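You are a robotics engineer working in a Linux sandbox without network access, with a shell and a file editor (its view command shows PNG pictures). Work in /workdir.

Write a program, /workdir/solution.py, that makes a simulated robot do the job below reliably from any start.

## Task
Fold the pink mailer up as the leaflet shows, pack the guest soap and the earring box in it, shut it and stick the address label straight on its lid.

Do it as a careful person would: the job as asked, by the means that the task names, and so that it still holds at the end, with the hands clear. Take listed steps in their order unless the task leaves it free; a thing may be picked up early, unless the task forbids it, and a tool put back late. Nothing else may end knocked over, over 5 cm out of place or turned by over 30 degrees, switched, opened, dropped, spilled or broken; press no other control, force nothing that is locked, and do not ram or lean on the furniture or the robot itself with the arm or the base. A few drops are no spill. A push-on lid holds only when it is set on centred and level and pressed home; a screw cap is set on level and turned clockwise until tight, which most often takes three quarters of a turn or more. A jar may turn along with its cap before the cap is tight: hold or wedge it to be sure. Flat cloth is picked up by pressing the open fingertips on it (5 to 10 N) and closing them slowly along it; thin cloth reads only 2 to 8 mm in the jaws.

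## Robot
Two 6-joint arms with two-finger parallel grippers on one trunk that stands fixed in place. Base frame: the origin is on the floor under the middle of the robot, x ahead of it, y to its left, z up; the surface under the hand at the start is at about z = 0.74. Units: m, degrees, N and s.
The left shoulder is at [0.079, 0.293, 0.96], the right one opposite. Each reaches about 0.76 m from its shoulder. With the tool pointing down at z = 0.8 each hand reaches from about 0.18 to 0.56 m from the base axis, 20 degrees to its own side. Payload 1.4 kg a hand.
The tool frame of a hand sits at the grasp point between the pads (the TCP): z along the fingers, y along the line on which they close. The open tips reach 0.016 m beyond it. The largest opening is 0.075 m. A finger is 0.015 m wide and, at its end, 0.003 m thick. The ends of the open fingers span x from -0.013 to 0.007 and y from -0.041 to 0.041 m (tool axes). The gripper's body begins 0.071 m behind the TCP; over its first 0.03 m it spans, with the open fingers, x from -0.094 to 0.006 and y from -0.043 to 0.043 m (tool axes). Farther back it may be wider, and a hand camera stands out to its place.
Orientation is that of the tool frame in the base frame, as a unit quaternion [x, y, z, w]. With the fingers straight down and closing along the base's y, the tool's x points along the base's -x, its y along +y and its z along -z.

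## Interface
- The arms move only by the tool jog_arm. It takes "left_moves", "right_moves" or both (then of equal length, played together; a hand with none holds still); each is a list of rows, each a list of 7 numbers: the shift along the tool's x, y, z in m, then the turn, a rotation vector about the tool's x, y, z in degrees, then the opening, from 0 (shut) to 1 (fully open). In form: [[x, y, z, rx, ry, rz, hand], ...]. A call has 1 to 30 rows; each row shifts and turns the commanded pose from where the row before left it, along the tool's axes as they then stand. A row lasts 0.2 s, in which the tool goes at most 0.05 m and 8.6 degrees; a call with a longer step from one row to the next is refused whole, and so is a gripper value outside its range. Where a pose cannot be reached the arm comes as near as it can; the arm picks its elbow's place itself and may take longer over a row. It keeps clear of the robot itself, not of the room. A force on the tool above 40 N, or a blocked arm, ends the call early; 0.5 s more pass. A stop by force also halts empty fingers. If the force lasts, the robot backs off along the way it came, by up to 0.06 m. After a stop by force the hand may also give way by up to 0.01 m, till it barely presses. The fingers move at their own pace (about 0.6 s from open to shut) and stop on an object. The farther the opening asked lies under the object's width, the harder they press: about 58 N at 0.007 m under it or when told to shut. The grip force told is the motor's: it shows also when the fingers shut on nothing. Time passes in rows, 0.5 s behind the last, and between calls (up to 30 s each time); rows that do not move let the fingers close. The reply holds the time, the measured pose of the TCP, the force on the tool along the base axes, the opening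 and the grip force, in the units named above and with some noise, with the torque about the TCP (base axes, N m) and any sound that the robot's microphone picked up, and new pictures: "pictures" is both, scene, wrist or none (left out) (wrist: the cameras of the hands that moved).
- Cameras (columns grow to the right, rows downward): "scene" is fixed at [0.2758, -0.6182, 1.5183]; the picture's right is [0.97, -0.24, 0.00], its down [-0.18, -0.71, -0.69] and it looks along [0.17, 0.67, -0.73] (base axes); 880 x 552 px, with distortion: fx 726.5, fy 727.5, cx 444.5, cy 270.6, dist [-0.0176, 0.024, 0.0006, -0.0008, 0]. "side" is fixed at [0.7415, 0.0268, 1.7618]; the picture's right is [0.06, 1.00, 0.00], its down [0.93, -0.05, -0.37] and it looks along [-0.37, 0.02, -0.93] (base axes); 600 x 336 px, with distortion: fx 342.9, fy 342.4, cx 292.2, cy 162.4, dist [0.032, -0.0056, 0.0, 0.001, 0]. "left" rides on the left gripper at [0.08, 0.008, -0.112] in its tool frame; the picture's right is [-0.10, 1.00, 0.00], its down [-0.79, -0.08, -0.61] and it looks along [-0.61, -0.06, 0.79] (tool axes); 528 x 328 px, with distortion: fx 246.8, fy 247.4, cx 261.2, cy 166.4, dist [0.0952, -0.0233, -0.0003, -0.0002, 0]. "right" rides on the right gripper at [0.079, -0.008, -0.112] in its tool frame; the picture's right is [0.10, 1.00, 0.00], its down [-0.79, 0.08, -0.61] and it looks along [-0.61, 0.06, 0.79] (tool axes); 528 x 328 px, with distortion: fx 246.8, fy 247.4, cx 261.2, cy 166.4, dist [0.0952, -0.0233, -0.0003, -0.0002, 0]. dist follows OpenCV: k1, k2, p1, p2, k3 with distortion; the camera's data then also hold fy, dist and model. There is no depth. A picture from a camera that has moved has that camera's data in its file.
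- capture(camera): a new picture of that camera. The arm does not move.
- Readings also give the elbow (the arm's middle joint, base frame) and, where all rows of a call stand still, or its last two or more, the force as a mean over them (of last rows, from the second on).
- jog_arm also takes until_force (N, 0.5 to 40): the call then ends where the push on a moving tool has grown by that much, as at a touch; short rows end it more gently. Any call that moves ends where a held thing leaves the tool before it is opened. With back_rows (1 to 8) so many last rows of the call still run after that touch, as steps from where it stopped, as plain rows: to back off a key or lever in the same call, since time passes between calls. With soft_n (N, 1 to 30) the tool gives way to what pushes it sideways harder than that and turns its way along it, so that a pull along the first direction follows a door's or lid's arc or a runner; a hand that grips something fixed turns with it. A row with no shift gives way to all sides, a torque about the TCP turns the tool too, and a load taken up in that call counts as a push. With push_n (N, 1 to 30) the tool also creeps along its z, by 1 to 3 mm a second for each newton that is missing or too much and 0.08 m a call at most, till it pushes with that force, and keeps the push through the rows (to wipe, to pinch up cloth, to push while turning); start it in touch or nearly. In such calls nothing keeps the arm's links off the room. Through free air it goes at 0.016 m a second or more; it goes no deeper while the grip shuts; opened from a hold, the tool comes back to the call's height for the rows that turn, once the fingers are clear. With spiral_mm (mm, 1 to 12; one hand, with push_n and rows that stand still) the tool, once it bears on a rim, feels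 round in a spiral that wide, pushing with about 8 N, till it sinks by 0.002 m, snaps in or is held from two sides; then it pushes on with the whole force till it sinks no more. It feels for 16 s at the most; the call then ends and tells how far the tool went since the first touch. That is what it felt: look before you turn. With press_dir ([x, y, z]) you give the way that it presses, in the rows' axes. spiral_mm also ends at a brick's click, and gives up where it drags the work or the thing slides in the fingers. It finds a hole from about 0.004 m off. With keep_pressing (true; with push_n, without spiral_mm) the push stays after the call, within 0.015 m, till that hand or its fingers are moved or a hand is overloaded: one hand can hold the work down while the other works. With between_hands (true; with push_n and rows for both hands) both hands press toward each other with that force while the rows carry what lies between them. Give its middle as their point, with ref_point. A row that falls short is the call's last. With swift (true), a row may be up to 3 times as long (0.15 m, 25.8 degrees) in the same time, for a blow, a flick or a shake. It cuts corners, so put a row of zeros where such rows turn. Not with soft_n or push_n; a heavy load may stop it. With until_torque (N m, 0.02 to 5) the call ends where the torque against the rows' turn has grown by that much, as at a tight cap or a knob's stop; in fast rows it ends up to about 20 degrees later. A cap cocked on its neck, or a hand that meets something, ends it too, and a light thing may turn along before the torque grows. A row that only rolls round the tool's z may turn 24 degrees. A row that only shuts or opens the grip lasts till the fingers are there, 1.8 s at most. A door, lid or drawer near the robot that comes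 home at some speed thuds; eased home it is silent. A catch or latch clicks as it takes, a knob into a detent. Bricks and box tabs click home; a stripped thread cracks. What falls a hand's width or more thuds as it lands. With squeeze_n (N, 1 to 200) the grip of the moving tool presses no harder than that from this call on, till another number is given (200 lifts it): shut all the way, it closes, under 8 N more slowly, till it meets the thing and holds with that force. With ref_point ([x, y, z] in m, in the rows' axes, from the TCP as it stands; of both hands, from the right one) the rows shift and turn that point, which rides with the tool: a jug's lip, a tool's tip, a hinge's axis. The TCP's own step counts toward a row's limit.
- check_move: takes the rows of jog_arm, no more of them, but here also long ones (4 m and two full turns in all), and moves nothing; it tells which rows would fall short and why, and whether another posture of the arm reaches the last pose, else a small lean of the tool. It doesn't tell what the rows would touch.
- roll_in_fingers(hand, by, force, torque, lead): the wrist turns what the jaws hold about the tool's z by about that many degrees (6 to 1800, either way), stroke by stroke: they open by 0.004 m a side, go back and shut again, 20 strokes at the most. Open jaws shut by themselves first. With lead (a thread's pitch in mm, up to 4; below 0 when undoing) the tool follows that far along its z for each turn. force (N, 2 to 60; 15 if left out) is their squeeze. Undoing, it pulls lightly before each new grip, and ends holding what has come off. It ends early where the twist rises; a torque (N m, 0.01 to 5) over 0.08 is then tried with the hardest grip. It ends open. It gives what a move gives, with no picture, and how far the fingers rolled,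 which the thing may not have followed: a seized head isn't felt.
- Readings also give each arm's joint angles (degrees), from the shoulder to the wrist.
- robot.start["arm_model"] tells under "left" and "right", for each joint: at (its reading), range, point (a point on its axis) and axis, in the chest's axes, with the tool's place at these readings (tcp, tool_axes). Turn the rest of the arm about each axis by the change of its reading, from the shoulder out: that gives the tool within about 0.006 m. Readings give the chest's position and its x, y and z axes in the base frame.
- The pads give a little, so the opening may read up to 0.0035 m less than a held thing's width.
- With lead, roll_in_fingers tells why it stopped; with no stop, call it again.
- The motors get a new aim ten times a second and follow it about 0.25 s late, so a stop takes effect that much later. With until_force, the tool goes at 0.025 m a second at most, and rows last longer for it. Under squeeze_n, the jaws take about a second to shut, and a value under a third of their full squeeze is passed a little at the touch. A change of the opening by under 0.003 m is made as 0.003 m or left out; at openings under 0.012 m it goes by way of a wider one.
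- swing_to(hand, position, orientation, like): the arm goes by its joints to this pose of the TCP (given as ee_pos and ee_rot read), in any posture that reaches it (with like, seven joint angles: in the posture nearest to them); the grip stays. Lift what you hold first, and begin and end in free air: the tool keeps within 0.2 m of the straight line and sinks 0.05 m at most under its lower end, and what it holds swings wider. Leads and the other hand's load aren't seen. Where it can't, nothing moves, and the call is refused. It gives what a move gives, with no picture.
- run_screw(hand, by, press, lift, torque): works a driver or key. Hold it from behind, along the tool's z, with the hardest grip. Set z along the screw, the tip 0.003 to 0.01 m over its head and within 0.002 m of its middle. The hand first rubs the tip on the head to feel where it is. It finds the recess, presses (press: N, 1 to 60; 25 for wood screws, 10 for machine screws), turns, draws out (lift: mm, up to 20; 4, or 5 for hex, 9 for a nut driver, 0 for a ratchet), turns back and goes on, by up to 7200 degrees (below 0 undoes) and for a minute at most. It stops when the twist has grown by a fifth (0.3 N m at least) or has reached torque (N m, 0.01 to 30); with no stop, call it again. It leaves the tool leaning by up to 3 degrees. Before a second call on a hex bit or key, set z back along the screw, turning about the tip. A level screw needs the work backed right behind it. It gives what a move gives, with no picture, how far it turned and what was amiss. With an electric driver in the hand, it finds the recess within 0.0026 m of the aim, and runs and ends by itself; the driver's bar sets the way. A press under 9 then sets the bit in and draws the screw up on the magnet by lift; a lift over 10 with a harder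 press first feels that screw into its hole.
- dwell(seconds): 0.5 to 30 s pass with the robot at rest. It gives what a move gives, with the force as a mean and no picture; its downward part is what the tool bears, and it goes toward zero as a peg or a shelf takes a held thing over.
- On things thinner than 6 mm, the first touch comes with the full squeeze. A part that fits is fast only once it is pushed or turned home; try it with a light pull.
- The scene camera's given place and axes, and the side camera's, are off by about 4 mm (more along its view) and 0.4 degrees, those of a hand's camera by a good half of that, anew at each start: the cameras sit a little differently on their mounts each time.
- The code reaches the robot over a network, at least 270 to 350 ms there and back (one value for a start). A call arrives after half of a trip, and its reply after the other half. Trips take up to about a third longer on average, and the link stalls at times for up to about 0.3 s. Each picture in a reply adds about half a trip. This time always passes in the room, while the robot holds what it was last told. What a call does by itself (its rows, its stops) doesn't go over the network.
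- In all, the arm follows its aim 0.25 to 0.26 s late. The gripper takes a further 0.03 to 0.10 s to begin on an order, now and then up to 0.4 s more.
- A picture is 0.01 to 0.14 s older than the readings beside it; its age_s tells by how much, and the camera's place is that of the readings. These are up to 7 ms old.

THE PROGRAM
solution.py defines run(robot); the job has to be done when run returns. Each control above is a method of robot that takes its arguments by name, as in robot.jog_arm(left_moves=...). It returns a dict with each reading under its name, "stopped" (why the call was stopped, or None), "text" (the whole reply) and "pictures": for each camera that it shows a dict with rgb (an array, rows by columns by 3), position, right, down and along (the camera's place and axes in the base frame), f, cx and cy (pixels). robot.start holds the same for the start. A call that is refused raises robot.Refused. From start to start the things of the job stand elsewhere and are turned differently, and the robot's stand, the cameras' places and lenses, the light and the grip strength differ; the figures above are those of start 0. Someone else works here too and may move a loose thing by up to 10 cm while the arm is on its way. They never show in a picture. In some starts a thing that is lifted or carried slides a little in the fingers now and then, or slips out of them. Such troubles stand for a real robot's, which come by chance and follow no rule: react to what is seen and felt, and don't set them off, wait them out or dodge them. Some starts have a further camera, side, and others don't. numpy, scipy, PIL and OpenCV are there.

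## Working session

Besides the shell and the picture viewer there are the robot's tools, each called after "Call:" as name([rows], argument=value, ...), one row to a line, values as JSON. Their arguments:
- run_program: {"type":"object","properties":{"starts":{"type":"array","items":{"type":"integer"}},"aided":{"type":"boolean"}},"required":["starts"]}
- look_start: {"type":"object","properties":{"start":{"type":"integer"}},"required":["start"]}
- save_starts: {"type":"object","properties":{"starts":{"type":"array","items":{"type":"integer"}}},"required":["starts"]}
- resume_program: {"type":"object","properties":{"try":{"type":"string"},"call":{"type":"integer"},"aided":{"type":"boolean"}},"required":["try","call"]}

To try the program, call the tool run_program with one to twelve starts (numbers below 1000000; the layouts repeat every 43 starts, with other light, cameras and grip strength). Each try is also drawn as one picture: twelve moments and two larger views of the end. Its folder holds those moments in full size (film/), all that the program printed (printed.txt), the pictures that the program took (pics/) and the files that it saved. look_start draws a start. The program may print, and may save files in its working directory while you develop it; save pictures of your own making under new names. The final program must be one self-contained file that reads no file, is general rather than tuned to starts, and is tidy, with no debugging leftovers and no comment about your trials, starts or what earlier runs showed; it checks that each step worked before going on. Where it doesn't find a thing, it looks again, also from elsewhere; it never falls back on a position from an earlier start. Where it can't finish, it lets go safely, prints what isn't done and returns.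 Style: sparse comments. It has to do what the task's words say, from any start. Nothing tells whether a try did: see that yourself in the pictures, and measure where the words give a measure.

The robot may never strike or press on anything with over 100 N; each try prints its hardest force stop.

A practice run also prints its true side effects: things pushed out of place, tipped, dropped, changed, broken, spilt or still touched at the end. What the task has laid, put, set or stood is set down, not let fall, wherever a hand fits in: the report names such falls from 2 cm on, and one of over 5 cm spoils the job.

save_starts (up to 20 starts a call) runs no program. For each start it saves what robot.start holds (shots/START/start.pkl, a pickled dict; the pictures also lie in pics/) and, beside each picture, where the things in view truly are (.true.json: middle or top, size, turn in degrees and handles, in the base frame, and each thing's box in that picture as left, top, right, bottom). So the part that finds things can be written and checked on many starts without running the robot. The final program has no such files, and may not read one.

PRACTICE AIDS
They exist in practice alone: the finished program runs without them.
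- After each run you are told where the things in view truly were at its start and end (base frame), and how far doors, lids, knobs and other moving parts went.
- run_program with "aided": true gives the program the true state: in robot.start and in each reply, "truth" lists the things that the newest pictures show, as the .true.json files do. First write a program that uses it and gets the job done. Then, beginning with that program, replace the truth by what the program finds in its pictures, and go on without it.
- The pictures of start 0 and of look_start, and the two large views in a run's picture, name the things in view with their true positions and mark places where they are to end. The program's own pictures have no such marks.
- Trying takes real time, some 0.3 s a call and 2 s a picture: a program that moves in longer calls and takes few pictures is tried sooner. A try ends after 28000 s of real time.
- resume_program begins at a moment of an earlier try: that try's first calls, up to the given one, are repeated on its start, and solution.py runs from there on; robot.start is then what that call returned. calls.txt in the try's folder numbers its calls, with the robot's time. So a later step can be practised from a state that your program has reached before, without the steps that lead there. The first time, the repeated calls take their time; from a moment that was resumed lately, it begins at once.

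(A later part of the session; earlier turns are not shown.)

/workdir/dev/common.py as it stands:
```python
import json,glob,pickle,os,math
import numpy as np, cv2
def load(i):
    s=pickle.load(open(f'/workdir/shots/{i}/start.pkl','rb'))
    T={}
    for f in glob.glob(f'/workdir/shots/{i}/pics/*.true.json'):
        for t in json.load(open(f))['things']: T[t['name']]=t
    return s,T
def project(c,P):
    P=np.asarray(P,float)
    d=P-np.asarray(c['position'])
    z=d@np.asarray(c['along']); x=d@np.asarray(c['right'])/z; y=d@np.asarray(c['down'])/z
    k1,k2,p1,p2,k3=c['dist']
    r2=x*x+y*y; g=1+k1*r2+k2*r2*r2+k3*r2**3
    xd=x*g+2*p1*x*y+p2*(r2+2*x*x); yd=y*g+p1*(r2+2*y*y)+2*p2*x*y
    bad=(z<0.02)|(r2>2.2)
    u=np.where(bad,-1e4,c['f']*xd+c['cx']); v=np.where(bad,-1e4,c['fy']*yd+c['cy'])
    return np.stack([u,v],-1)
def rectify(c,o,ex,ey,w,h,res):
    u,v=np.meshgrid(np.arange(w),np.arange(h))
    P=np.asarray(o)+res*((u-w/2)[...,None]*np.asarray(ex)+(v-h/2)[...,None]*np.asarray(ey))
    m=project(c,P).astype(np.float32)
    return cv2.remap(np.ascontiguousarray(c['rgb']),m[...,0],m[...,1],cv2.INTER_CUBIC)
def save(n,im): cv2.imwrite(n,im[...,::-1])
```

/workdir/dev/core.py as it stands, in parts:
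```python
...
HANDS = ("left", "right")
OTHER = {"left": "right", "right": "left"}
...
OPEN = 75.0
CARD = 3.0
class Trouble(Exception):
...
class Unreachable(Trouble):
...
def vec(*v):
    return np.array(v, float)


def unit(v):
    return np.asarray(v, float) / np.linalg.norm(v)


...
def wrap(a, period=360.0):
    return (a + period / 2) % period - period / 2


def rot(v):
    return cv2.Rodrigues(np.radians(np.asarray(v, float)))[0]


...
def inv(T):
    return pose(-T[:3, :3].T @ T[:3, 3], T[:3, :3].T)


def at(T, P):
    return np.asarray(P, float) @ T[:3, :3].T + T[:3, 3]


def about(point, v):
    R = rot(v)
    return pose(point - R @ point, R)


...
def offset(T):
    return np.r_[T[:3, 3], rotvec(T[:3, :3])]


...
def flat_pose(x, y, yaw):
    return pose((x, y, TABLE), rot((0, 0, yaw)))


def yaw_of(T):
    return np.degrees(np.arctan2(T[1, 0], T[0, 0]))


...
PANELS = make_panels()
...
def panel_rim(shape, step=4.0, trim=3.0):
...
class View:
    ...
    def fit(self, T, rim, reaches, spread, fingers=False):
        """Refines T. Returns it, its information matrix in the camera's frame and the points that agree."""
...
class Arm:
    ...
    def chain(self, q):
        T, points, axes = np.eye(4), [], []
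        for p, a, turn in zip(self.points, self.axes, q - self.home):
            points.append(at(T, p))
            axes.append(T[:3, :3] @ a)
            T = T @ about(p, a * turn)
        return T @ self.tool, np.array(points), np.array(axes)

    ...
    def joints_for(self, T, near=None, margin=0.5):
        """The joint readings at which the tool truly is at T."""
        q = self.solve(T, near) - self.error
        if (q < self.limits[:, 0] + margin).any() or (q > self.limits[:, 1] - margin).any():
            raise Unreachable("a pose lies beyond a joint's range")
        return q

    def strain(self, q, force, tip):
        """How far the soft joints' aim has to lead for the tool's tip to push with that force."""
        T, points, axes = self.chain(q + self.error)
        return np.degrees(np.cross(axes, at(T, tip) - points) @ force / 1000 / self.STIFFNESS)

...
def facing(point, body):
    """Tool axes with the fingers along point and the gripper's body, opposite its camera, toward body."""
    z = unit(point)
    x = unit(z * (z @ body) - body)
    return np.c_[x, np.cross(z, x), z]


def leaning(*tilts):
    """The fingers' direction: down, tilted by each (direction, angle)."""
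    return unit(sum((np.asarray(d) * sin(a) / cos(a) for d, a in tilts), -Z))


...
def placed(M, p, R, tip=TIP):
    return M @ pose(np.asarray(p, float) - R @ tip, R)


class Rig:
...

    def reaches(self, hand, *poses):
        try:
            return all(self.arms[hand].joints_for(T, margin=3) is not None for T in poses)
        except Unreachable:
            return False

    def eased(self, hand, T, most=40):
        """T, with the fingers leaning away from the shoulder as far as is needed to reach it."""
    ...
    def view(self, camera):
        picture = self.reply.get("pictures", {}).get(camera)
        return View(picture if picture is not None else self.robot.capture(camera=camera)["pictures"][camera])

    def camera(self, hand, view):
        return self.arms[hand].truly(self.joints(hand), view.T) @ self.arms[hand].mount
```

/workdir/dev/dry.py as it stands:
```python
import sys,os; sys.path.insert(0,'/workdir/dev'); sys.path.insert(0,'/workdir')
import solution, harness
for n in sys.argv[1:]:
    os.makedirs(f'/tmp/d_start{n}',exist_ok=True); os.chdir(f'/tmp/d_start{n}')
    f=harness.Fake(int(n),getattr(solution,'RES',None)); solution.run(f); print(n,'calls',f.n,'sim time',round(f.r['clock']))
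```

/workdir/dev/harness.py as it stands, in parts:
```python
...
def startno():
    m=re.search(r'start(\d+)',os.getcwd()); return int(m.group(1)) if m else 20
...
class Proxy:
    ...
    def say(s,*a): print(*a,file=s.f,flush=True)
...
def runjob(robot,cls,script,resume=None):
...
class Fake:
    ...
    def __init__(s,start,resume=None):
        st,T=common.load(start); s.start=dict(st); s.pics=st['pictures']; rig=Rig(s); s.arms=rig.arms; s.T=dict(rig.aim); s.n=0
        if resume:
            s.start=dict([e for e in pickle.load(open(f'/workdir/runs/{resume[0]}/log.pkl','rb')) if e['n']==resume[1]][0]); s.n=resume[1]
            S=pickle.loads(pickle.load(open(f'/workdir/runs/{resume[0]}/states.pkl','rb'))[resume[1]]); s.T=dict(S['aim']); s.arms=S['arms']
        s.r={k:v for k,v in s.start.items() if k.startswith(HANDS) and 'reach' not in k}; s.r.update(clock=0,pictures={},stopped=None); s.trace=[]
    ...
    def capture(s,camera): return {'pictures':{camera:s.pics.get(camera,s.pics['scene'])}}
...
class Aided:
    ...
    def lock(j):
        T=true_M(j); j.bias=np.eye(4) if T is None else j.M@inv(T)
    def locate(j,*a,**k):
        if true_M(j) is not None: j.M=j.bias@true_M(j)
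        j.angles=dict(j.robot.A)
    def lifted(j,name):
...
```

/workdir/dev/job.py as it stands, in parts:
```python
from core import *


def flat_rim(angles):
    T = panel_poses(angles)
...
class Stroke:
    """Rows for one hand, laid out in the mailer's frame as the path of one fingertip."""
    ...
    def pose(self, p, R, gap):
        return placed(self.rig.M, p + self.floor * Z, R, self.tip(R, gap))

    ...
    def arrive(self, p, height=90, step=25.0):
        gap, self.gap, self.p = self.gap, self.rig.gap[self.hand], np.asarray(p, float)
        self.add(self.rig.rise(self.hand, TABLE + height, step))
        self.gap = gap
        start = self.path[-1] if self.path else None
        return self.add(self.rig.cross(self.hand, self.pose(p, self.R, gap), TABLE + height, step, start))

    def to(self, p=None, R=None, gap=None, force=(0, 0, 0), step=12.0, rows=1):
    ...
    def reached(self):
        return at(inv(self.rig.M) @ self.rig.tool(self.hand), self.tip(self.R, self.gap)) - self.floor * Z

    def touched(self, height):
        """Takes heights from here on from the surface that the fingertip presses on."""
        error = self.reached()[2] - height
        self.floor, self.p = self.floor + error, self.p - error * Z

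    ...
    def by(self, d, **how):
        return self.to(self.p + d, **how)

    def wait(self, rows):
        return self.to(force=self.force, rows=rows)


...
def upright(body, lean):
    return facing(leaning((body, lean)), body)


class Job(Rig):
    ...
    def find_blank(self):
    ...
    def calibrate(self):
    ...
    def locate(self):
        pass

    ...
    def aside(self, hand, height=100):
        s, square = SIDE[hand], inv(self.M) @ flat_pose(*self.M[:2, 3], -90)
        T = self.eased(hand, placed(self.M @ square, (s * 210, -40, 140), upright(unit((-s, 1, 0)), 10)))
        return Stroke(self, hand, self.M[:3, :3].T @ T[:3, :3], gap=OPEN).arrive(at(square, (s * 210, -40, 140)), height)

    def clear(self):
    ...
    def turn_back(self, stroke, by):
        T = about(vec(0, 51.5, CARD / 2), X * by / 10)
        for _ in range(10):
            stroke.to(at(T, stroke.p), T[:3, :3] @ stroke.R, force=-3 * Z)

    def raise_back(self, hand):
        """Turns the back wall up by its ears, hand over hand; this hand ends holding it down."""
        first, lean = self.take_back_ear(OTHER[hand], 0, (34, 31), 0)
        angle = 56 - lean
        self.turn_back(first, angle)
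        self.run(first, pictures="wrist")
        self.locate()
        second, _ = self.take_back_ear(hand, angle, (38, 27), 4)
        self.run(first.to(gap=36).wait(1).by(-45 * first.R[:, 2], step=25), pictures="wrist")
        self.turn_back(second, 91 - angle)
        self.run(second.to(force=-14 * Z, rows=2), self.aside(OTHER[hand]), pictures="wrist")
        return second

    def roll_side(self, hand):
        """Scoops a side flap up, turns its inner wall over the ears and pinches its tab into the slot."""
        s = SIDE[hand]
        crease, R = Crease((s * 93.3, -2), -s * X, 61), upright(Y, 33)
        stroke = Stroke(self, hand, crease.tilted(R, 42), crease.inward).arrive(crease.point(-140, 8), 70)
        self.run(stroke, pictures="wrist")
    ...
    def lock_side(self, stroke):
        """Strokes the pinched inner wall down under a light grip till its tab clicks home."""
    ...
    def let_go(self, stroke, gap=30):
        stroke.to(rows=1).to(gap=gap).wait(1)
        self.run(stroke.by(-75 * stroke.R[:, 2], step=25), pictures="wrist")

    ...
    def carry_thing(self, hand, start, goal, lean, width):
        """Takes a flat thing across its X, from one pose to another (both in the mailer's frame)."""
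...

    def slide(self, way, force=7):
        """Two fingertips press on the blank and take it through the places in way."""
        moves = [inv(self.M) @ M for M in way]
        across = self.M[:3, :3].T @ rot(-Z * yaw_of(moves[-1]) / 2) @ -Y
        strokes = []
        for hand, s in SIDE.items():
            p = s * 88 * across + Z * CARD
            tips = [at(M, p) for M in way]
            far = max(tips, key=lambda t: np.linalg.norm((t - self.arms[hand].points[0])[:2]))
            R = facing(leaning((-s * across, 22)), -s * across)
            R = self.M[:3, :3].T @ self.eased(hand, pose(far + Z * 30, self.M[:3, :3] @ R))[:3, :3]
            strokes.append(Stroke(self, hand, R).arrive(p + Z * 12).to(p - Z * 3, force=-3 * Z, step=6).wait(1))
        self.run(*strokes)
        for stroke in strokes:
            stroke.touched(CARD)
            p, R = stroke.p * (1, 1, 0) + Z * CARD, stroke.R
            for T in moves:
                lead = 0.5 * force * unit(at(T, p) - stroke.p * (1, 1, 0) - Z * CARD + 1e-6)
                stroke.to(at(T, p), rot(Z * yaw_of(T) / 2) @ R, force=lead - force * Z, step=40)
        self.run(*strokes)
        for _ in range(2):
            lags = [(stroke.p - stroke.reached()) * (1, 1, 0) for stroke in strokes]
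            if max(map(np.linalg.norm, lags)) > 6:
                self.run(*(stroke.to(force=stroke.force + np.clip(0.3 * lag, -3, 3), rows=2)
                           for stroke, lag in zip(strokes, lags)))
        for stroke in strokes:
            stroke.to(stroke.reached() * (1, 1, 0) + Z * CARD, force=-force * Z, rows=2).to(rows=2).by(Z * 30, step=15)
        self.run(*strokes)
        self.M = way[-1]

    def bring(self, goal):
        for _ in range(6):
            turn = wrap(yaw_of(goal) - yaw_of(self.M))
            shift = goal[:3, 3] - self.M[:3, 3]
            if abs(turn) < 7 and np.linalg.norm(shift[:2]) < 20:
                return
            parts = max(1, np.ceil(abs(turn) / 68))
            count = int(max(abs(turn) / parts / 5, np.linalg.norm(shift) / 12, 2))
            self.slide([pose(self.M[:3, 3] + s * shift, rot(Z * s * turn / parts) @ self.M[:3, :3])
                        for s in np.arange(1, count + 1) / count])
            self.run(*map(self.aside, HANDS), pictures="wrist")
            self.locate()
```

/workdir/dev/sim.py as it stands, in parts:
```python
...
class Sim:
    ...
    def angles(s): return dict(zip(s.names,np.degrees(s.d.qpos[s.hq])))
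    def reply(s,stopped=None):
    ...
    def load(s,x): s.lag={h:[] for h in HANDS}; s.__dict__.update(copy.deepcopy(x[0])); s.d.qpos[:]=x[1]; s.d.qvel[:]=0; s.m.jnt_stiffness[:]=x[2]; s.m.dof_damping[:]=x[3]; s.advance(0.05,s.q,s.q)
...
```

```bash
cd /workdir; python3 - <<'E'
import re
s=open('dev/job.py').read()
s=s.replace('''        self.run(second.to(force=-14 * Z, rows=2), self.aside(OTHER[hand]), pictures="wrist")
        return second
''','''        self.run(second.to(force=-14 * Z, rows=2), self.aside(OTHER[hand]), pictures="wrist")
        self.locate()
        if self.angles["back"] < 84:
            self.turn_back(second, min(20, 93 - self.angles["back"]))
            self.run(second.to(force=-16 * Z, rows=2), pictures="wrist")
            self.locate()
        return second
''')
s=s.replace('''    def slide(self, way, force=7):''','''    def slide(self, way, span, height, force=7):''')
s=s.replace('''            p = s * 88 * across + Z * CARD
''','''            p = s * span * across + Z * height
''')
s=s.replace('''R = facing(leaning((-s * across, 22)), -s * across)''','''R = facing(leaning((-s * across, 62 - 0.45 * span)), -s * across)''')
s=s.replace('''strokes.append(Stroke(self, hand, R).arrive(p + Z * 12).to(p - Z * 3, force=-3 * Z, step=6).wait(1))''','''strokes.append(Stroke(self, hand, R).arrive(p + Z * 12, 90 + height / 2).to(p - Z * 3, force=-3 * Z, step=6).wait(1))''')
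s=s.replace('''            stroke.touched(CARD)
            p, R = stroke.p * (1, 1, 0) + Z * CARD, stroke.R''','''            stroke.touched(height)
            p, R = stroke.p * (1, 1, 0) + Z * height, stroke.R''')
s=s.replace('''unit(at(T, p) - stroke.p * (1, 1, 0) - Z * CARD + 1e-6)''','''unit((at(T, p) - stroke.p) * (1, 1, 0) + 1e-6)''')
s=s.replace('''stroke.to(stroke.reached() * (1, 1, 0) + Z * CARD, force=-force * Z, rows=2)''','''stroke.to(stroke.reached() * (1, 1, 0) + Z * height, force=-force * Z, rows=2)''')
s=s.replace('''    def bring(self, goal):''','''    def bring(self, goal, span=88, height=CARD):''')
s=s.replace('''                        for s in np.arange(1, count + 1) / count])
            self.run(*map(self.aside, HANDS), pictures="wrist")
            self.locate()''','''                        for s in np.arange(1, count + 1) / count], span, height)
            self.clear()''')
s+='''

    def label_poses(self, F, R, height):
        p = vec(0, -20, height + 5)
        return [placed(F, p + d, R) for d in (0 * Z, -70 * R[:, 2] * (1, 1, 0), vec(0, -15, 50))]

    def label_plan(self, label):
        """Tool axes that reach the label's free edge, and a place for the mailer where they reach its lid."""
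        grips = [(pitch, turn, side) for pitch in (15, 22, 30, 38, 46) for turn in (0, 15, -15, 30, -30) for side in (1, -1)]
        places = [(x, y, turn) for x in (420, 460, 500) for y in (-25, -70, 20) for turn in range(-60, 61, 15)]
        for pitch, turn, side in sorted(grips, key=lambda g: g[0] + 0.4 * abs(g[1])):
            grip = lambda pitch: rot(-X * pitch) @ rot(Z * turn) @ facing(Y, side * X)
            take, lay = grip(pitch), grip(max(pitch, 23))
            rolled = [placed(label, (0, -20, FEEDER), rot(Y * roll) @ take) for roll in (22, -22)]
            if self.reaches("right", *self.label_poses(label, take, FEEDER), *rolled):
                for x, y, turn in sorted(places, key=lambda p: p[0] + abs(p[1] + 25) + 2 * abs(p[2])):
                    M = flat_pose(x, y, turn - 90)
                    if self.reaches("right", *self.label_poses(M @ pose(20 * X), lay, LID)):
                        return take, lay, M
        raise Unreachable("the label is out of reach")

    def pinch_label(self, R, x=0):
        p = vec(x - 6 * R[0, 2], -20, FEEDER - 10 * R[2, 2])
        stroke = Stroke(self, "right", R, gap=24).arrive(p - 35 * R[:, 2] * (1, 1, 0), 150)
        self.run(stroke.to(p, step=8), pictures="wrist")
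        self.run(stroke.to(p + 0.6 * (p - stroke.reached())).wait(1))
        self.run(stroke.to(gap=0).wait(2), squeeze_n=200, pictures="wrist")
        return stroke

    def lay_label(self, R, grip):
        centre = vec(20, 0, LID)
        p = centre + grip
        stroke = Stroke(self, "right", R).arrive(p + 45 * Z, 160)
        self.run(stroke, pictures="wrist")
        self.run(stroke.to(p + 20 * Z).wait(1), pictures="wrist")
        self.run(stroke.to(p + 8 * Z, step=5).wait(1), pictures="wrist")
        pin = self.pin("left", centre + (-28, 22, 0), 6, 130, lean=30, tilt=0, heading=-30)
        self.run(pin, pictures="wrist")
        self.run(stroke.to(gap=8).by(3 * Z).wait(1), pictures="wrist")
        self.run(stroke.by(-30 * R[:, 2] * (1, 1, 0), step=6), pictures="wrist")
        self.run(stroke.by(-35 * R[:, 2] * (1, 1, 0)).by(60 * Z, step=25), pictures="wrist")
        self.run(self.aside("right", 130))
        for x, y in ((0, 22), (30, 22), (30, 0), (0, 0), (-30, 0), (-30, -22), (0, -22), (30, -22)):
            pin.to(rows=1).by(12 * Z).to(centre + (x, y, 12), step=30).by(-12 * Z).to(force=-6 * Z).wait(1)
        self.run(pin.to().by(50 * Z, step=20), pictures="wrist")
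'''
s=s.replace('''from core import *
''','''from core import *

FEEDER, LID = 75.0, 64.0
''',1)
open('dev/job.py','w').write(s)
h=open('dev/harness.py').read()
h=h.replace("j.angles=dict(j.robot.A)","j.angles={**{n:0 for n in PANELS},**j.robot.A}")
open('dev/harness.py','w').write(h)
E
cat > dev/first.py <<'E'
"aided top level for experiments"
from job import *
from harness import *
def attempt(j,f,*a,**k):
    try: f(*a,**k); ok=True
    except Trouble as e: j.robot.say('TROUBLE',f.__name__,a,e); ok=False
    for _ in range(2):
        try: j.clear(); break
        except Trouble as e: j.robot.say('TROUBLE clear',e)
    j.robot.capture(camera='scene'); j.locate()
    return ok
fake=lambda j:isinstance(j.robot.rb,Fake)
def until(j,test,f,*a,n=2,sets={}):
    for _ in range(n):
        if not test():
            attempt(j,f,*a)
            if fake(j): j.robot.A.update(sets); j.locate()
    if not test(): raise Trouble('gave up '+f.__name__)
def thing(j,n):
    t=j.robot.O.get(n) or common.load(startno()%43)[1][n]
    return j.bias@flat_pose(1000*t['centre'][0],1000*t['centre'][1],t['yaw'])
def creases(j):
    A=lambda n:j.robot.A.get(n,0)
    for h in HANDS: until(j,lambda:A(h+' top')+A(h+' inner')>12,j.lift_side,h,n=3,sets={h+' top':15})
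    for h in HANDS[::-1]: until(j,lambda:A(h+' back ear')>70,j.fold_back_ear,h,n=3,sets={h+' back ear':90})
    if fake(j): j.robot.A['front']=0; j.fold_front=lambda h:j.robot.A.update(front=88)
    until(j,lambda:A('front')>68,j.fold_front,'left',n=3)
    for h in HANDS: until(j,lambda:A(h+' front ear')>70,j.fold_front_ear,h,sets={h+' front ear':90})
def walls(j):
    hold=j.raise_back('right')
    a=j.roll_side('left'); j.robot.say('   locked',j.lock_side(a))
    j.let_go(hold); j.run(j.aside('right'),pictures='wrist'); j.locate()
    b=j.roll_side('right'); j.robot.say('   locked',j.lock_side(b))
    j.let_go(a,24); j.let_go(b,24)
    if fake(j): j.robot.A.update({'back':90,'left wall':90,'right wall':90})
def pack(j):
    for n,w,x in (('guest soap',45,-36),('earring box',50,28)):
        I=inv(j.M)@thing(j,n); goal=pose((x,2,CARD))
        for a in sorted(range(0,360,90),key=lambda a:abs(wrap(yaw_of(I)+a+45))):
            if n=='guest soap' and a%180==0: continue
            T=pose(I[:3,3]*(1,1,0),rot(Z*(yaw_of(I)+a)))
            lean=next((l for l in (32,20,8) if j.reaches('left',*[placed(j.M@T,(0,4,z),upright(Y,l)) for z in (6,60)])),None)
            if lean==32: break
        j.robot.say('   pack',n,round(yaw_of(T)),lean)
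        if fake(j): j.width=lambda h:w
        j.carry_thing('left',T,goal,32,w); j.locate()
def label_look(j):
    rim=panel_rim([(-45,-33),(45,-33),(45,33),(-45,33)],3); rim[:,0,2]=0
    j.run(Stroke(j,'right',j.M[:3,:3].T@j.eased('right',placed(j.M,(0,-30,130),upright(Y,25)))[:3,:3],gap=OPEN).arrive((0,-30,130),130).wait(1),pictures='wrist')
    if not fake(j):
        v=j.view('right'); v.T=j.camera('right',v); v.pink=v.log.min(2); v.dark=-9
        T,_,good=v.fit(inv(v.T)@j.M@pose((0,0,75.3)),rim,(22,12,6,3,3),[15]*3+[2]*3); P=v.T@T
        M=pose(P[:3,3]-Z*75,rot(Z*yaw_of(P))); j.robot.say('   label fit',offset(inv(j.M)@M),good.mean()); j.bias=M@inv(j.M)@j.bias; j.M=M
class Free(Exception): pass
def release(j,st,variant):
    p0,R=st.p,st.R; z0=st.reached()[2]
    def go(tag,check=True,**k):
        try: j.run(st.wait(1),pictures='wrist',**k)
        except Blocked: pass
        t=j.robot.O.get('address label'); f=j.robot.O.get('label feeder'); up=st.reached()[2]-z0
        j.robot.say('   ',tag,'up',round(up,1),'m',np.round(100*j.M[:3,:3].T@np.array(j.reply['right_moment'])),'tilt',t and t['tilt'],f and f['tilt'])
        if check and up>19 and not fake(j): raise Free
    def roll(a):
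        st.to(p0,R); T=about(vec(p0[0],0,75),Y*a); st.to(at(T,p0),T[:3,:3]@R,rows=abs(a)/4); go(f'roll {a}',False)
        st.to(p0+3*Z,R,rows=abs(a)/5); go('unroll',False); st.to(p0+28*Z); go('lift')
    try:
        if 'light' in variant:
            go('light',squeeze_n=6); st.to(p0+20*Z); go('light up'); st.to(p0+28*Z); go('light up'); st.to(p0); go('back',squeeze_n=200)
        if 'pull' in variant:
            for f in (0,6,12): st.to(p0+28*Z,force=f*Z); go(f'up {f}')
            st.to(p0+10*Z,force=-8*Y); go('back 8'); st.to(p0+28*Z); go('lift')
        if 'close' in variant:
            for dz in (6,-5):
                st.to(p0+dz*Z,gap=20).wait(2); go('open',False); st.to(gap=0).wait(2); go(f'close {dz}',False); st.to(p0+28*Z); go('lift')
        for a in (12,-12,17,-17,22,-22,27,-27):
            try: roll(a*(-1 if 'minus' in variant else 1))
            except Unreachable: pass
    except Free: return True
    return fake(j)
def label(j,x,variant,lay):
    take,layR,M=j.label_plan(thing(j,'address label')); j.robot.say('   plan',take[:,2]*10,take[:,0]*10,M[:2,3],round(yaw_of(M)))
    if lay: attempt(j,j.bring,M,60,LID)
    M,b=j.M,j.bias
    try:
        j.M=thing(j,'address label'); label_look(j)
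        st=j.pinch_label(take,x); grip=st.p*(1,1,0)+3*Z
        free=release(j,st,variant); j.robot.say('   FREE',free)
        if not free: j.run(st.to(grip+75*Z,take).to(gap=20).wait(2)); j.run(st.by(-50*Y),pictures='wrist'); return
        j.run(st.by(vec(0,-12,25)),pictures='wrist')
    finally: j.M,j.bias=M,b
    if lay: j.lay_label(layR,grip)
E
cat > solution.py <<'E'
import sys; sys.path.insert(0,'/workdir/dev')
from first import *
RES=None
class J(Aided,Job): pass
V={20:(30,'pull'),18:(-30,'pull'),4:(14,'pull'),13:(0,'light'),0:(0,'close'),6:(14,'minus'),1:(0,''),25:(-14,''),61:(0,'minus'),63:(-30,'minus')}
def script(j):
    j.find_blank(); j.calibrate(); j.lock(); j.locate(); shut=False
    try:
        attempt(j,j.bring,flat_pose(410,-25,-90)); creases(j)
        attempt(j,walls,j); A=j.angles
        if min(A['left wall'],A['right wall'])>80:
            attempt(j,pack,j)
            if attempt(j,j.fold_lid_flaps) or fake(j):
                if fake(j): j.angles.update(tuck=85)
                attempt(j,j.shut_lid,'left'); shut=j.angles['lid']>70 or fake(j)
    except Trouble as e: j.robot.say('END',e)
    attempt(j,label,j,*V[startno()],shut)
def run(robot): runjob(robot,J,script,RES)
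E
sed -i 's/st,T=common.load(start);/st,T=common.load(start%43);/' dev/harness.py
for n in 20 18 4 13 0 6 1 25; do python3 dev/dry.py $n 2>&1 | awk '!/clearance \((3|4|5)[0-9]/' | tail -12; grep -E 'TROUBLE|END|pack |plan' /tmp/d_start$n/log.txt | cut -c1-160; done
```

```text
20 calls 151 sim time 440
   pack guest soap 51 None
TROUBLE pack (<solution.J object at 0x7fa6872142f0>,) a pose is out of reach
   plan [ 0.   9.7 -2.6] [-10.   0.   0.] [420.  20.] -75
call 145 clearance (19, 'fore', 'trunk', 10)
call 148 clearance (14, 'finger', 'tip', 16)
call 149 clearance (10, 'finger', 'tip', 1)
call 150 clearance (14, 'finger', 'tip', 0)
call 151 clearance (1, 'fore', 'trunk', 6)
call 152 clearance (-17, 'body', 'finger', 1)
18 calls 155 sim time 463
   pack guest soap 6 32
   pack earring box -17 32
   plan [ 2.6  9.  -3.6] [ 9.7 -2.4  1. ] [420. -25.] -90
call 146 clearance (22, 'fore', 'trunk', 9)
call 147 clearance (23, 'fore', 'trunk', 0)
call 149 clearance (29, 'body', 'body', 16)
call 150 clearance (28, 'body', 'body', 1)
call 151 clearance (17, 'fore', 'trunk', 4)
call 152 clearance (-4, 'fore', 'trunk', 3)
call 153 clearance (17, 'body', 'finger', 1)
4 calls 156 sim time 465
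   pack guest soap -35 32
   pack earring box -23 32
   plan [ 0.   9.7 -2.6] [10.  0.  0.] [420. -25.] -90
call 144 clearance (19, 'fore', 'trunk', 7)
call 145 clearance (21, 'fore', 'trunk', 0)
call 146 clearance (29, 'fore', 'trunk', 0)
call 147 clearance (27, 'finger', 'finger', 16)
call 148 clearance (23, 'finger', 'finger', 1)
call 149 clearance (16, 'fore', 'trunk', 4)
call 150 clearance (-6, 'fore', 'trunk', 3)
call 151 clearance (8, 'body', 'finger', 1)
13 calls 154 sim time 463
   pack guest soap -70 32
   pack earring box -13 32
   plan [ 0.   9.7 -2.6] [10.  0.  0.] [420. -25.] -90
call 156 clearance (28, 'finger', 'tip', 1)
call 159 clearance (15, 'body', 'tip', 3)
0 calls 162 sim time 483
   pack guest soap 19 32
   pack earring box -64 32
   plan [-2.6  9.3 -2.5] [-9.7 -2.5  0.7] [420.  20.] -90
call 154 clearance (23, 'body', 'finger', 6)
6 calls 157 sim time 473
   pack guest soap -43 32
   pack earring box -9 32
   plan [-2.6  9.3 -2.5] [-9.7 -2.5  0.7] [420.  20.] -90
call 3 clearance (-4, 'cam', 'trunk', 13)
call 4 clearance (2, 'cam', 'trunk', 0)
call 140 clearance (17, 'fore', 'trunk', 7)
call 143 clearance (22, 'finger', 'finger', 16)
call 144 clearance (18, 'finger', 'finger', 1)
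call 145 clearance (23, 'finger', 'finger', 0)
call 146 clearance (-1, 'fore', 'trunk', 6)
call 147 clearance (-9, 'body', 'body', 3)
1 calls 150 sim time 457
   pack guest soap -5 32
   pack earring box -15 32
   plan [ 2.6  9.3 -2.5] [ 9.7 -2.5  0.7] [420. -25.] -90
call 3 clearance (0, 'cam', 'trunk', 13)
call 4 clearance (0, 'cam', 'trunk', 0)
call 140 clearance (15, 'fore', 'trunk', 8)
call 141 clearance (20, 'fore', 'trunk', 0)
call 142 clearance (28, 'fore', 'trunk', 0)
call 143 clearance (21, 'finger', 'tip', 16)
call 144 clearance (17, 'finger', 'tip', 1)
call 145 clearance (15, 'fore', 'trunk', 4)
call 146 clearance (-7, 'fore', 'trunk', 3)
call 147 clearance (0, 'body', 'finger', 1)
25 calls 150 sim time 458
   pack guest soap -14 32
   pack earring box -70 32
   plan [ 0.   9.7 -2.6] [10.  0.  0.] [420. -25.] -90
```

```bash
cd /workdir; python3 - <<'E'
s=open('dev/job.py').read()
s=s.replace('''return [placed(F, p + d, R) for d in (0 * Z, -70 * R[:, 2] * (1, 1, 0), vec(0, -15, 50))]''','''return [placed(F, p + d, R) for d in (0 * Z, -35 * R[:, 2] * (1, 1, 0), vec(0, -15, 50))]''')
s=s.replace('''if self.reaches("right", *self.label_poses(label, take, FEEDER), *rolled):''','''if self.reaches("right", *self.label_poses(label, take, FEEDER), *rolled, room=70):''')
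s=s.replace('''if self.reaches("right", *self.label_poses(M @ pose(20 * X), lay, LID)):''','''if self.reaches("right", *self.label_poses(M @ pose(20 * X), lay, LID), room=90):''')
s=s.replace('''6, 130, lean=30, tilt=0, heading=-30)''','''6, 130, lean=30, tilt=-5, heading=25)''')
s=s.replace('''        self.run(stroke.by(-35 * R[:, 2] * (1, 1, 0)).by(60 * Z, step=25), pictures="wrist")
''','''        self.run(stroke.by(vec(30, -5, 30), step=20).by(vec(130, 0, 10), step=35), pictures="wrist")
''')
open('dev/job.py','w').write(s)
s=open('dev/core.py').read()
s=s.replace('''    def reaches(self, hand, *poses):
        try:
            return all(self.arms[hand].joints_for(T, margin=3) is not None for T in poses)
''','''    def reaches(self, hand, *poses, room=0):
        arm = self.arms[hand]
        try:
            return all(arm.room(arm.joints_for(T, margin=3)) >= room for T in poses)
''')
s=s.replace('''    def strain(self''','''    def room(self, q):
        """The wrist's distance from the trunk."""
        wrist = abs(self.chain(q)[1][3:, :2])
        return np.linalg.norm(np.maximum(wrist - (80, 150), 0), axis=1).min()

    def strain(self''')
open('dev/core.py','w').write(s)
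s=open('dev/first.py').read()
s=s.replace("j.carry_thing('left',T,goal,32,w); j.locate()","""try: j.carry_thing('left',T,goal,32,w); j.locate()
        except Trouble as e: j.robot.say('TROUBLE carry',e)""")
open('dev/first.py','w').write(s)
E
for n in 20 18 4 13 0 6 1 25; do python3 dev/dry.py $n 2>&1 | awk '!/clearance \((3|4|5)[0-9]/' | tail -8; grep -E 'TROUBLE|END|plan' /tmp/d_start$n/log.txt | cut -c1-160; done
```

```text
20 calls 156 sim time 460
TROUBLE carry a pose is out of reach
   plan [ 0.   9.7 -2.6] [-10.   0.   0.] [420. -25.] -75
call 145 clearance (19, 'fore', 'trunk', 10)
call 150 clearance (24, 'fore', 'trunk', 4)
call 151 clearance (13, 'fore', 'trunk', 3)
18 calls 155 sim time 462
   plan [ 2.6  9.  -3.6] [ 9.7 -2.4  1. ] [420. -25.] -90
call 146 clearance (22, 'fore', 'trunk', 9)
call 147 clearance (23, 'fore', 'trunk', 0)
call 151 clearance (17, 'fore', 'trunk', 4)
call 152 clearance (13, 'fore', 'trunk', 1)
4 calls 153 sim time 449
   plan [ 0.   9.7 -2.6] [10.  0.  0.] [420. -25.] -90
TROUBLE label (<solution.J object at 0x7fd7dbac02f0>, 14, 'pull', True) a place is out of reach
call 144 clearance (19, 'fore', 'trunk', 7)
call 145 clearance (21, 'fore', 'trunk', 0)
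call 146 clearance (29, 'fore', 'trunk', 0)
call 149 clearance (16, 'fore', 'trunk', 4)
call 150 clearance (10, 'fore', 'trunk', 1)
13 calls 154 sim time 462
   plan [ 0.   9.7 -2.6] [10.  0.  0.] [420. -25.] -90
0 calls 162 sim time 481
   plan [ 0.   9.7 -2.6] [-10.   0.   0.] [420. -25.] -75
6 calls 154 sim time 457
   plan [-2.6  9.3 -2.5] [-9.7 -2.5  0.7] [460. -25.] -90
TROUBLE label (<solution.J object at 0x7fdc213c42f0>, 14, 'minus', True) a pose is out of reach
call 3 clearance (-4, 'cam', 'trunk', 13)
call 4 clearance (2, 'cam', 'trunk', 0)
call 140 clearance (17, 'fore', 'trunk', 7)
call 145 clearance (24, 'fore', 'trunk', 4)
call 146 clearance (14, 'fore', 'trunk', 2)
1 calls 150 sim time 456
   plan [ 2.6  9.3 -2.5] [ 9.7 -2.5  0.7] [420. -25.] -90
call 3 clearance (0, 'cam', 'trunk', 13)
call 4 clearance (0, 'cam', 'trunk', 0)
call 140 clearance (15, 'fore', 'trunk', 8)
call 141 clearance (20, 'fore', 'trunk', 0)
call 142 clearance (28, 'fore', 'trunk', 0)
call 145 clearance (15, 'fore', 'trunk', 4)
call 146 clearance (8, 'fore', 'trunk', 1)
25 calls 150 sim time 458
   plan [ 0.   9.7 -2.6] [10.  0.  0.] [420. -25.] -90
```

```bash
cd /workdir; sed -i 's/lay, LID), room=90)/lay, LID), room=120)/' dev/job.py; sed -i "s/except Trouble as e: j.robot.say('TROUBLE',f.__name__,a,e); ok=False/except Trouble as e: j.robot.say('TROUBLE',f.__name__,e,[f'{x.name}:{x.lineno}' for x in traceback.extract_tb(e.__traceback__)][1:5]); ok=False/" dev/first.py; for n in 4 6 18 13; do python3 dev/dry.py $n 2>&1 | awk '!/clearance \((3|4|5)[0-9]/' | tail -8; grep -E 'TROUBLE|END|plan' /tmp/d_start$n/log.txt | cut -c1-160; done; grep -n "" dev/job.py | sed -n '525,565p'
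```

```text
call 151 clearance (18, 'fore', 'trunk', 7)
call 152 clearance (29, 'fore', 'trunk', 0)
call 156 clearance (24, 'fore', 'trunk', 4)
call 157 clearance (10, 'fore', 'trunk', 2)
4 calls 159 sim time 464
   plan [ 0.   9.7 -2.6] [10.  0.  0.] [420. -25.] -105
TROUBLE label a pose is out of reach ['label:92', 'lay_label:562', 'to:46', 'joints_for:320']
6 calls 154 sim time 457
   plan [-2.6  9.3 -2.5] [-9.7 -2.5  0.7] [460. -25.] -90
TROUBLE label a pose is out of reach ['label:92', 'lay_label:562', 'to:46', 'joints_for:320']
call 145 clearance (19, 'fore', 'trunk', 10)
call 150 clearance (24, 'fore', 'trunk', 4)
call 151 clearance (13, 'fore', 'trunk', 3)
18 calls 155 sim time 462
   plan [ 2.6  9.  -3.6] [ 9.7 -2.4  1. ] [420. -25.] -90
call 149 clearance (18, 'fore', 'trunk', 6)
call 154 clearance (26, 'fore', 'trunk', 4)
call 155 clearance (9, 'fore', 'trunk', 3)
13 calls 157 sim time 462
   plan [ 0.   9.7 -2.6] [10.  0.  0.] [420. -25.] -105
TROUBLE label a pose is out of reach ['label:92', 'lay_label:562', 'to:46', 'joints_for:320']
525:    def label_plan(self, label):
526:        """Tool axes that reach the label's free edge, and a place for the mailer where they reach its lid."""
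527:        grips = [(pitch, turn, side) for pitch in (15, 22, 30, 38, 46) for turn in (0, 15, -15, 30, -30) for side in (1, -1)]
528:        places = [(x, y, turn) for x in (420, 460, 500) for y in (-25, -70, 20) for turn in range(-60, 61, 15)]
529:        for pitch, turn, side in sorted(grips, key=lambda g: g[0] + 0.4 * abs(g[1])):
530:            grip = lambda pitch: rot(-X * pitch) @ rot(Z * turn) @ facing(Y, side * X)
531:            take, lay = grip(pitch), grip(max(pitch, 23))
532:            rolled = [placed(label, (0, -20, FEEDER), rot(Y * roll) @ take) for roll in (22, -22)]
533:            if self.reaches("right", *self.label_poses(label, take, FEEDER), *rolled, room=70):
534:                for x, y, turn in sorted(places, key=lambda p: p[0] + abs(p[1] + 25) + 2 * abs(p[2])):
535:                    M = flat_pose(x, y, turn - 90)
536:                    if self.reaches("right", *self.label_poses(M @ pose(20 * X), lay, LID), room=120):
537:                        return take, lay, M
538:        raise Unreachable("the label is out of reach")
539:
540:    def pinch_label(self, R, x=0):
541:        p = vec(x - 6 * R[0, 2], -20, FEEDER - 10 * R[2, 2])
542:        stroke = Stroke(self, "right", R, gap=24).arrive(p - 35 * R[:, 2] * (1, 1, 0), 150)
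543:        self.run(stroke.to(p, step=8), pictures="wrist")
544:        self.run(stroke.to(p + 0.6 * (p - stroke.reached())).wait(1))
545:        self.run(stroke.to(gap=0).wait(2), squeeze_n=200, pictures="wrist")
546:        return stroke
547:
548:    def lay_label(self, R, grip):
549:        centre = vec(20, 0, LID)
550:        p = centre + grip
551:        stroke = Stroke(self, "right", R).arrive(p + 45 * Z, 160)
552:        self.run(stroke, pictures="wrist")
553:        self.run(stroke.to(p + 20 * Z).wait(1), pictures="wrist")
554:        self.run(stroke.to(p + 8 * Z, step=5).wait(1), pictures="wrist")
555:        pin = self.pin("left", centre + (-28, 22, 0), 6, 130, lean=30, tilt=-5, heading=25)
556:        self.run(pin, pictures="wrist")
557:        self.run(stroke.to(gap=8).by(3 * Z).wait(1), pictures="wrist")
558:        self.run(stroke.by(-30 * R[:, 2] * (1, 1, 0), step=6), pictures="wrist")
559:        self.run(stroke.by(vec(30, -5, 30), step=20).by(vec(130, 0, 10), step=35), pictures="wrist")
560:        self.run(self.aside("right", 130))
561:        for x, y in ((0, 22), (30, 22), (30, 0), (0, 0), (-30, 0), (-30, -22), (0, -22), (30, -22)):
562:            pin.to(rows=1).by(12 * Z).to(centre + (x, y, 12), step=30).by(-12 * Z).to(force=-6 * Z).wait(1)
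563:        self.run(pin.to().by(50 * Z, step=20), pictures="wrist")
```

```bash
cd /workdir; python3 - <<'E'
s=open('dev/job.py').read()
s=s.replace('''        for x, y in ((0, 22), (30, 22), (30, 0), (0, 0), (-30, 0), (-30, -22), (0, -22), (30, -22)):
''','''        pin = self.pin("left", centre + (30, 22, 0), 6, 80, lean=20)
        for x, y in ((0, 22), (0, 0), (30, 0), (30, -22), (0, -22), (-30, -22), (-30, 0)):
''')
s=s.replace("lay, LID), room=120)","lay, LID), room=100)")
open('dev/job.py','w').write(s)
E
for n in 4 6 18 13 0 20 1 25; do python3 dev/dry.py $n 2>&1 | awk '!/clearance \((3|4|5)[0-9]/' | grep -v trunk | tail -8; grep -E 'TROUBLE|END|plan' /tmp/d_start$n/log.txt | cut -c1-160; done
```

```text
4 calls 161 sim time 477
   plan [ 0.   9.7 -2.6] [10.  0.  0.] [420. -25.] -105
6 calls 156 sim time 470
   plan [-2.6  9.3 -2.5] [-9.7 -2.5  0.7] [460. -25.] -90
call 154 clearance (29, 'j4', 'body', 2)
18 calls 155 sim time 462
   plan [ 2.6  9.  -3.6] [ 9.7 -2.4  1. ] [420. -25.] -90
13 calls 159 sim time 475
   plan [ 0.   9.7 -2.6] [10.  0.  0.] [420. -25.] -105
call 160 clearance (27, 'body', 'finger', 27)
call 161 clearance (19, 'body', 'finger', 3)
0 calls 163 sim time 483
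   plan [ 0.   9.7 -2.6] [-10.   0.   0.] [420. -25.] -75
call 154 clearance (27, 'body', 'finger', 27)
call 155 clearance (19, 'body', 'finger', 3)
20 calls 157 sim time 462
TROUBLE carry a pose is out of reach
   plan [ 0.   9.7 -2.6] [-10.   0.   0.] [420. -25.] -75
1 calls 150 sim time 456
   plan [ 2.6  9.3 -2.5] [ 9.7 -2.5  0.7] [420. -25.] -90
25 calls 155 sim time 470
   plan [ 0.   9.7 -2.6] [10.  0.  0.] [420. -25.] -105
```

Call:
run_program(starts=[20,18,4,13,0,6,1,25,61,63], aided=true)

```text
start 20: the program ran to its end; ended at 314 s after 101 calls; force stops 1, the hardest at 46 N; side effects: order label is still touched; picture: runs/041_start20/film.png
truly, at the start (base frame, m): pink mailer middle [0.438, 0.045, 0.741], turned -86.0 degrees; guest soap middle [0.679, 0.22, 0.749], turned 51.0 degrees; pink mailer inside top [0.442, 0.046, 0.743], turned -86.0 degrees; earring box middle [0.375, 0.306, 0.749], turned -77.0 degrees; address label middle [0.61, -0.24, 0.815], turned -64.0 degrees; pink mailer right front ear middle [0.365, -0.073, 0.741], turned to -0.0 degrees (shut 90.0, open 0.0); pink mailer front wall middle [0.356, 0.04, 0.741], turned to 0.0 degrees (shut 90.0, open 0.0); pink mailer left front ear middle [0.349, 0.152, 0.741], turned to -0.0 degrees (shut 90.0, open 0.0); pink mailer left inner wall middle [0.424, 0.236, 0.741], turned to -0.0 degrees (shut 90.0, open 0.0); pink mailer left wall top middle [0.426, 0.203, 0.741], turned to -0.0 degrees (shut 90.0, open 0.0); pink mailer left outer wall middle [0.429, 0.169, 0.741], turned to -0.0 degrees (shut 90.0, open 0.0); pink mailer right outer wall middle [0.446, -0.078, 0.741], turned to -0.0 degrees (shut 90.0, open 0.0); pink mailer right wall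 top middle [0.449, -0.112, 0.741], turned to -0.0 degrees (shut 90.0, open 0.0); pink mailer right inner wall middle [0.451, -0.145, 0.741], turned to -0.0 degrees (shut 90.0, open 0.0); pink mailer left back ear middle [0.51, 0.163, 0.741], turned to 0.0 degrees (shut 90.0, open 0.0); pink mailer right back ear middle [0.526, -0.061, 0.741], turned to 0.0 degrees (shut 90.0, open 0.0)
truly, at the end (base frame, m): pink mailer middle [0.393, -0.051, 0.778], turned -101.0 degrees; guest soap middle [0.679, 0.22, 0.749], turned 51.0 degrees; pink mailer inside top [0.397, -0.052, 0.777], turned -101.0 degrees; earring box middle [0.375, 0.306, 0.749], turned -77.0 degrees; address label middle [0.371, -0.291, 0.85], turned 44.0 degrees; pink mailer right wall top middle [0.404, -0.187, 0.814], turned to 33.0 degrees (shut 90.0, open 0.0); pink mailer right inner wall middle [0.42, -0.163, 0.825], turned to 71.4 degrees (shut 90.0, open 0.0); pink mailer right front ear middle [0.374, -0.141, 0.827], turned to 87.3 degrees (shut 90.0, open 0.0); pink mailer right outer wall middle [0.388, -0.165, 0.795], turned to 52.0 degrees (shut 90.0, open 0.0); pink mailer left front ear middle [0.41, 0.04, 0.827], turned to 81.6 degrees (shut 90.0, open 0.0); pink mailer left wall top middle [0.454, 0.072, 0.813], turned to 32.8 degrees (shut 90.0, open 0.0); pink mailer left outer wall middle [0.431, 0.056, 0.795], turned to 50.0 degrees (shut 90.0, open 0.0); pink mailer left inner wall middle [0.46, 0.044, 0.825], turned to 71.0 degrees (shut 90.0, open 0.0); pink mailer right back ear middle [0.438, -0.156, 0.764], turned to 79.4 degrees (shut 90.0, open 0.0); pink mailer front wall middle [0.374, -0.048, 0.84], turned to 78.0 degrees (shut 90.0, open 0.0); pink mailer left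 back ear middle [0.474, 0.024, 0.764], turned to 90.0 degrees (shut 90.0, open 0.0)
truly, parts that move: pink mailer right front ear turns from 90 (shut) to 0 (open) degrees: -0 at the start, -41.2 to 172 on the way, 87.3 at the end; pink mailer front wall turns from 90 (shut) to 0 (open) degrees: 0 at the start, -0.2 to 150.3 on the way, 78 at the end; pink mailer left front ear turns from 90 (shut) to 0 (open) degrees: -0 at the start, -41.2 to 172 on the way, 81.6 at the end; pink mailer left inner wall turns from 90 (shut) to 0 (open) degrees: -0 at the start, -0 to 124.4 on the way, 71 at the end; pink mailer left wall top turns from 90 (shut) to 0 (open) degrees: -0 at the start, -0 to 58.7 on the way, 32.8 at the end; pink mailer left outer wall turns from 90 (shut) to 0 (open) degrees: -0 at the start, -0 to 90.5 on the way, 50 at the end; pink mailer right outer wall turns from 90 (shut) to 0 (open) degrees: -0 at the start, -0 to 90.5 on the way, 52 at the end; pink mailer right wall top turns from 90 (shut) to 0 (open) degrees: -0 at the start, -0 to 61.3 on the way, 33 at the end

start 18: the program ran to its end; ended at 344 s after 111 calls; force stops 1, the hardest at 54 N; side effects: order label is still touched; picture: runs/041_start18/film.png
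truly, at the start (base frame, m): pink mailer middle [0.361, -0.016, 0.741], turned -96.0 degrees; guest soap middle [0.591, 0.206, 0.749], turned 6.0 degrees; pink mailer inside top [0.365, -0.017, 0.743], turned -96.0 degrees; earring box middle [0.331, 0.255, 0.749], turned -107.0 degrees; address label middle [0.414, -0.447, 0.815], turned -123.0 degrees; pink mailer right outer wall middle [0.348, -0.14, 0.741], turned to -0.0 degrees (shut 90.0, open 0.0); pink mailer left front ear middle [0.293, 0.104, 0.741], turned to -0.0 degrees (shut 90.0, open 0.0); pink mailer right front ear middle [0.269, -0.12, 0.741], turned to -0.0 degrees (shut 90.0, open 0.0); pink mailer right wall top middle [0.344, -0.173, 0.741], turned to -0.0 degrees (shut 90.0, open 0.0); pink mailer left outer wall middle [0.374, 0.107, 0.741], turned to -0.0 degrees (shut 90.0, open 0.0); pink mailer right inner wall middle [0.341, -0.206, 0.741], turned to -0.0 degrees (shut 90.0, open 0.0); pink mailer left wall top middle [0.378, 0.141, 0.741], turned to -0.0 degrees (shut 90.0, open 0.0); pink mailer front wall middle [0.28, -0.008, 0.741], turned to 0.0 degrees (shut 90.0, open 0.0); pink mailer left inner wall middle [0.381, 0.174, 0.741], turned to -0.0 degrees (shut 90.0, open 0.0); pink mailer right back ear middle [0.429, -0.137, 0.741], turned to 0.0 degrees (shut 90.0, open 0.0); pink mailer left back ear middle [0.453, 0.087, 0.741], turned to 0.0 degrees (shut 90.0, open 0.0)
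truly, at the end (base frame, m): pink mailer middle [0.39, -0.089, 0.776], turned -94.0 degrees; guest soap middle [0.591, 0.206, 0.749], turned 6.0 degrees; earring box middle [0.331, 0.255, 0.749], turned -107.0 degrees; address label middle [0.335, -0.268, 0.846], turned -133.0 degrees; pink mailer right wall top middle [0.414, -0.223, 0.814], turned to 33.0 degrees (shut 90.0, open 0.0); pink mailer right front ear middle [0.379, -0.179, 0.824], turned to 87.6 degrees (shut 90.0, open 0.0); pink mailer right inner wall middle [0.427, -0.197, 0.826], turned to 71.1 degrees (shut 90.0, open 0.0); pink mailer left front ear middle [0.393, 0.003, 0.824], turned to 85.2 degrees (shut 90.0, open 0.0); pink mailer left wall top middle [0.434, 0.041, 0.813], turned to 33.9 degrees (shut 90.0, open 0.0); pink mailer right outer wall middle [0.398, -0.202, 0.794], turned to 51.6 degrees (shut 90.0, open 0.0); pink mailer left outer wall middle [0.415, 0.023, 0.793], turned to 49.9 degrees (shut 90.0, open 0.0); pink mailer left inner wall middle [0.443, 0.014, 0.825], turned to 70.1 degrees (shut 90.0, open 0.0); pink mailer right back ear middle [0.45, -0.187, 0.764], turned to 81.5 degrees (shut 90.0, open 0.0); pink mailer front wall middle [0.367, -0.087, 0.836], turned to 78.8 degrees (shut 90.0, open 0.0); pink mailer left back ear middle [0.464, -0.003, 0.765], turned to 86.0 degrees (shut 90.0, open 0.0); label feeder middle [0.456, -0.474, 0.777], turned -123.0 degrees
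truly, parts that move: pink mailer right outer wall turns from 90 (shut) to 0 (open) degrees: -0 at the start, -0 to 90.5 on the way, 51.6 at the end; pink mailer left front ear turns from 90 (shut) to 0 (open) degrees: -0 at the start, -43.4 to 172 on the way, 85.2 at the end; pink mailer right front ear turns from 90 (shut) to 0 (open) degrees: -0 at the start, -43.4 to 172 on the way, 87.6 at the end; pink mailer right wall top turns from 90 (shut) to 0 (open) degrees: -0 at the start, -0 to 61 on the way, 33 at the end; pink mailer left outer wall turns from 90 (shut) to 0 (open) degrees: -0 at the start, -0 to 90.6 on the way, 49.9 at the end; pink mailer right inner wall turns from 90 (shut) to 0 (open) degrees: -0 at the start, -0 to 130.8 on the way, 71.1 at the end; pink mailer left wall top turns from 90 (shut) to 0 (open) degrees: -0 at the start, -0 to 60.4 on the way, 33.9 at the end; pink mailer front wall turns from 90 (shut) to 0 (open) degrees: 0 at the start, 0 to 150.9 on the way, 78.8 at the end

start 4: the program ran to its end; ended at 366 s after 122 calls; force stops 0; side effects: none; picture: runs/041_start4/film.png
truly, at the start (base frame, m): pink mailer middle [0.468, 0.057, 0.741], turned -105.0 degrees; guest soap middle [0.55, 0.389, 0.749], turned 145.0 degrees; pink mailer inside top [0.472, 0.056, 0.743], turned -105.0 degrees; earring box middle [0.404, 0.296, 0.749], turned -113.0 degrees; address label middle [0.543, -0.255, 0.815], turned -104.0 degrees; pink mailer left front ear middle [0.418, 0.186, 0.741], turned to -0.0 degrees (shut 90.0, open 0.0); pink mailer right front ear middle [0.362, -0.031, 0.741], turned to -0.0 degrees (shut 90.0, open 0.0); pink mailer front wall middle [0.389, 0.078, 0.741], turned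 to 0.0 degrees (shut 90.0, open 0.0); pink mailer left outer wall middle [0.499, 0.177, 0.741], turned to -0.0 degrees (shut 90.0, open 0.0); pink mailer left wall top middle [0.508, 0.21, 0.741], turned to -0.0 degrees (shut 90.0, open 0.0); pink mailer left inner wall middle [0.516, 0.242, 0.741], turned to -0.0 degrees (shut 90.0, open 0.0); pink mailer right inner wall middle [0.42, -0.127, 0.741], turned to -0.0 degrees (shut 90.0, open 0.0); pink mailer right wall top middle [0.429, -0.095, 0.741], turned to -0.0 degrees (shut 90.0, open 0.0); pink mailer right outer wall middle [0.437, -0.063, 0.741], turned to -0.0 degrees (shut 90.0, open 0.0); pink mailer left back ear middle [0.574, 0.146, 0.741], turned to 0.0 degrees (shut 90.0, open 0.0); pink mailer right back ear middle [0.518, -0.072, 0.741], turned to 0.0 degrees (shut 90.0, open 0.0)
truly, at the end (base frame, m): pink mailer middle [0.358, -0.078, 0.774], turned -90.0 degrees; guest soap middle [0.55, 0.389, 0.749], turned 145.0 degrees; earring box middle [0.404, 0.296, 0.749], turned -113.0 degrees; address label middle [0.303, -0.258, 0.86], turned -135.0 degrees; pink mailer left wall top middle [0.391, 0.054, 0.813], turned to 34.3 degrees (shut 90.0, open 0.0); pink mailer right wall top middle [0.39, -0.211, 0.813], turned to 35.0 degrees (shut 90.0, open 0.0); pink mailer left front ear middle [0.354, 0.012, 0.817], turned to 88.3 degrees (shut 90.0, open 0.0); pink mailer left inner wall middle [0.401, 0.028, 0.826], turned to 69.7 degrees (shut 90.0, open 0.0); pink mailer left outer wall middle [0.374, 0.034, 0.792], turned to 50.1 degrees (shut 90.0, open 0.0); pink mailer right inner wall middle [0.398, -0.183, 0.824], turned to 73.6 degrees (shut 90.0, open 0.0); pink mailer right front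 ear middle [0.353, -0.166, 0.817], turned to 95.3 degrees (shut 90.0, open 0.0); pink mailer right outer wall middle [0.373, -0.191, 0.793], turned to 50.7 degrees (shut 90.0, open 0.0); pink mailer right back ear middle [0.426, -0.172, 0.764], turned to 82.3 degrees (shut 90.0, open 0.0); pink mailer left back ear middle [0.427, 0.011, 0.764], turned to 89.9 degrees (shut 90.0, open 0.0); pink mailer front wall middle [0.336, -0.078, 0.831], turned to 86.3 degrees (shut 90.0, open 0.0); pink mailer right lid wing middle [0.508, -0.184, 0.744], turned to 5.9 degrees (shut 90.0, open 0.0)
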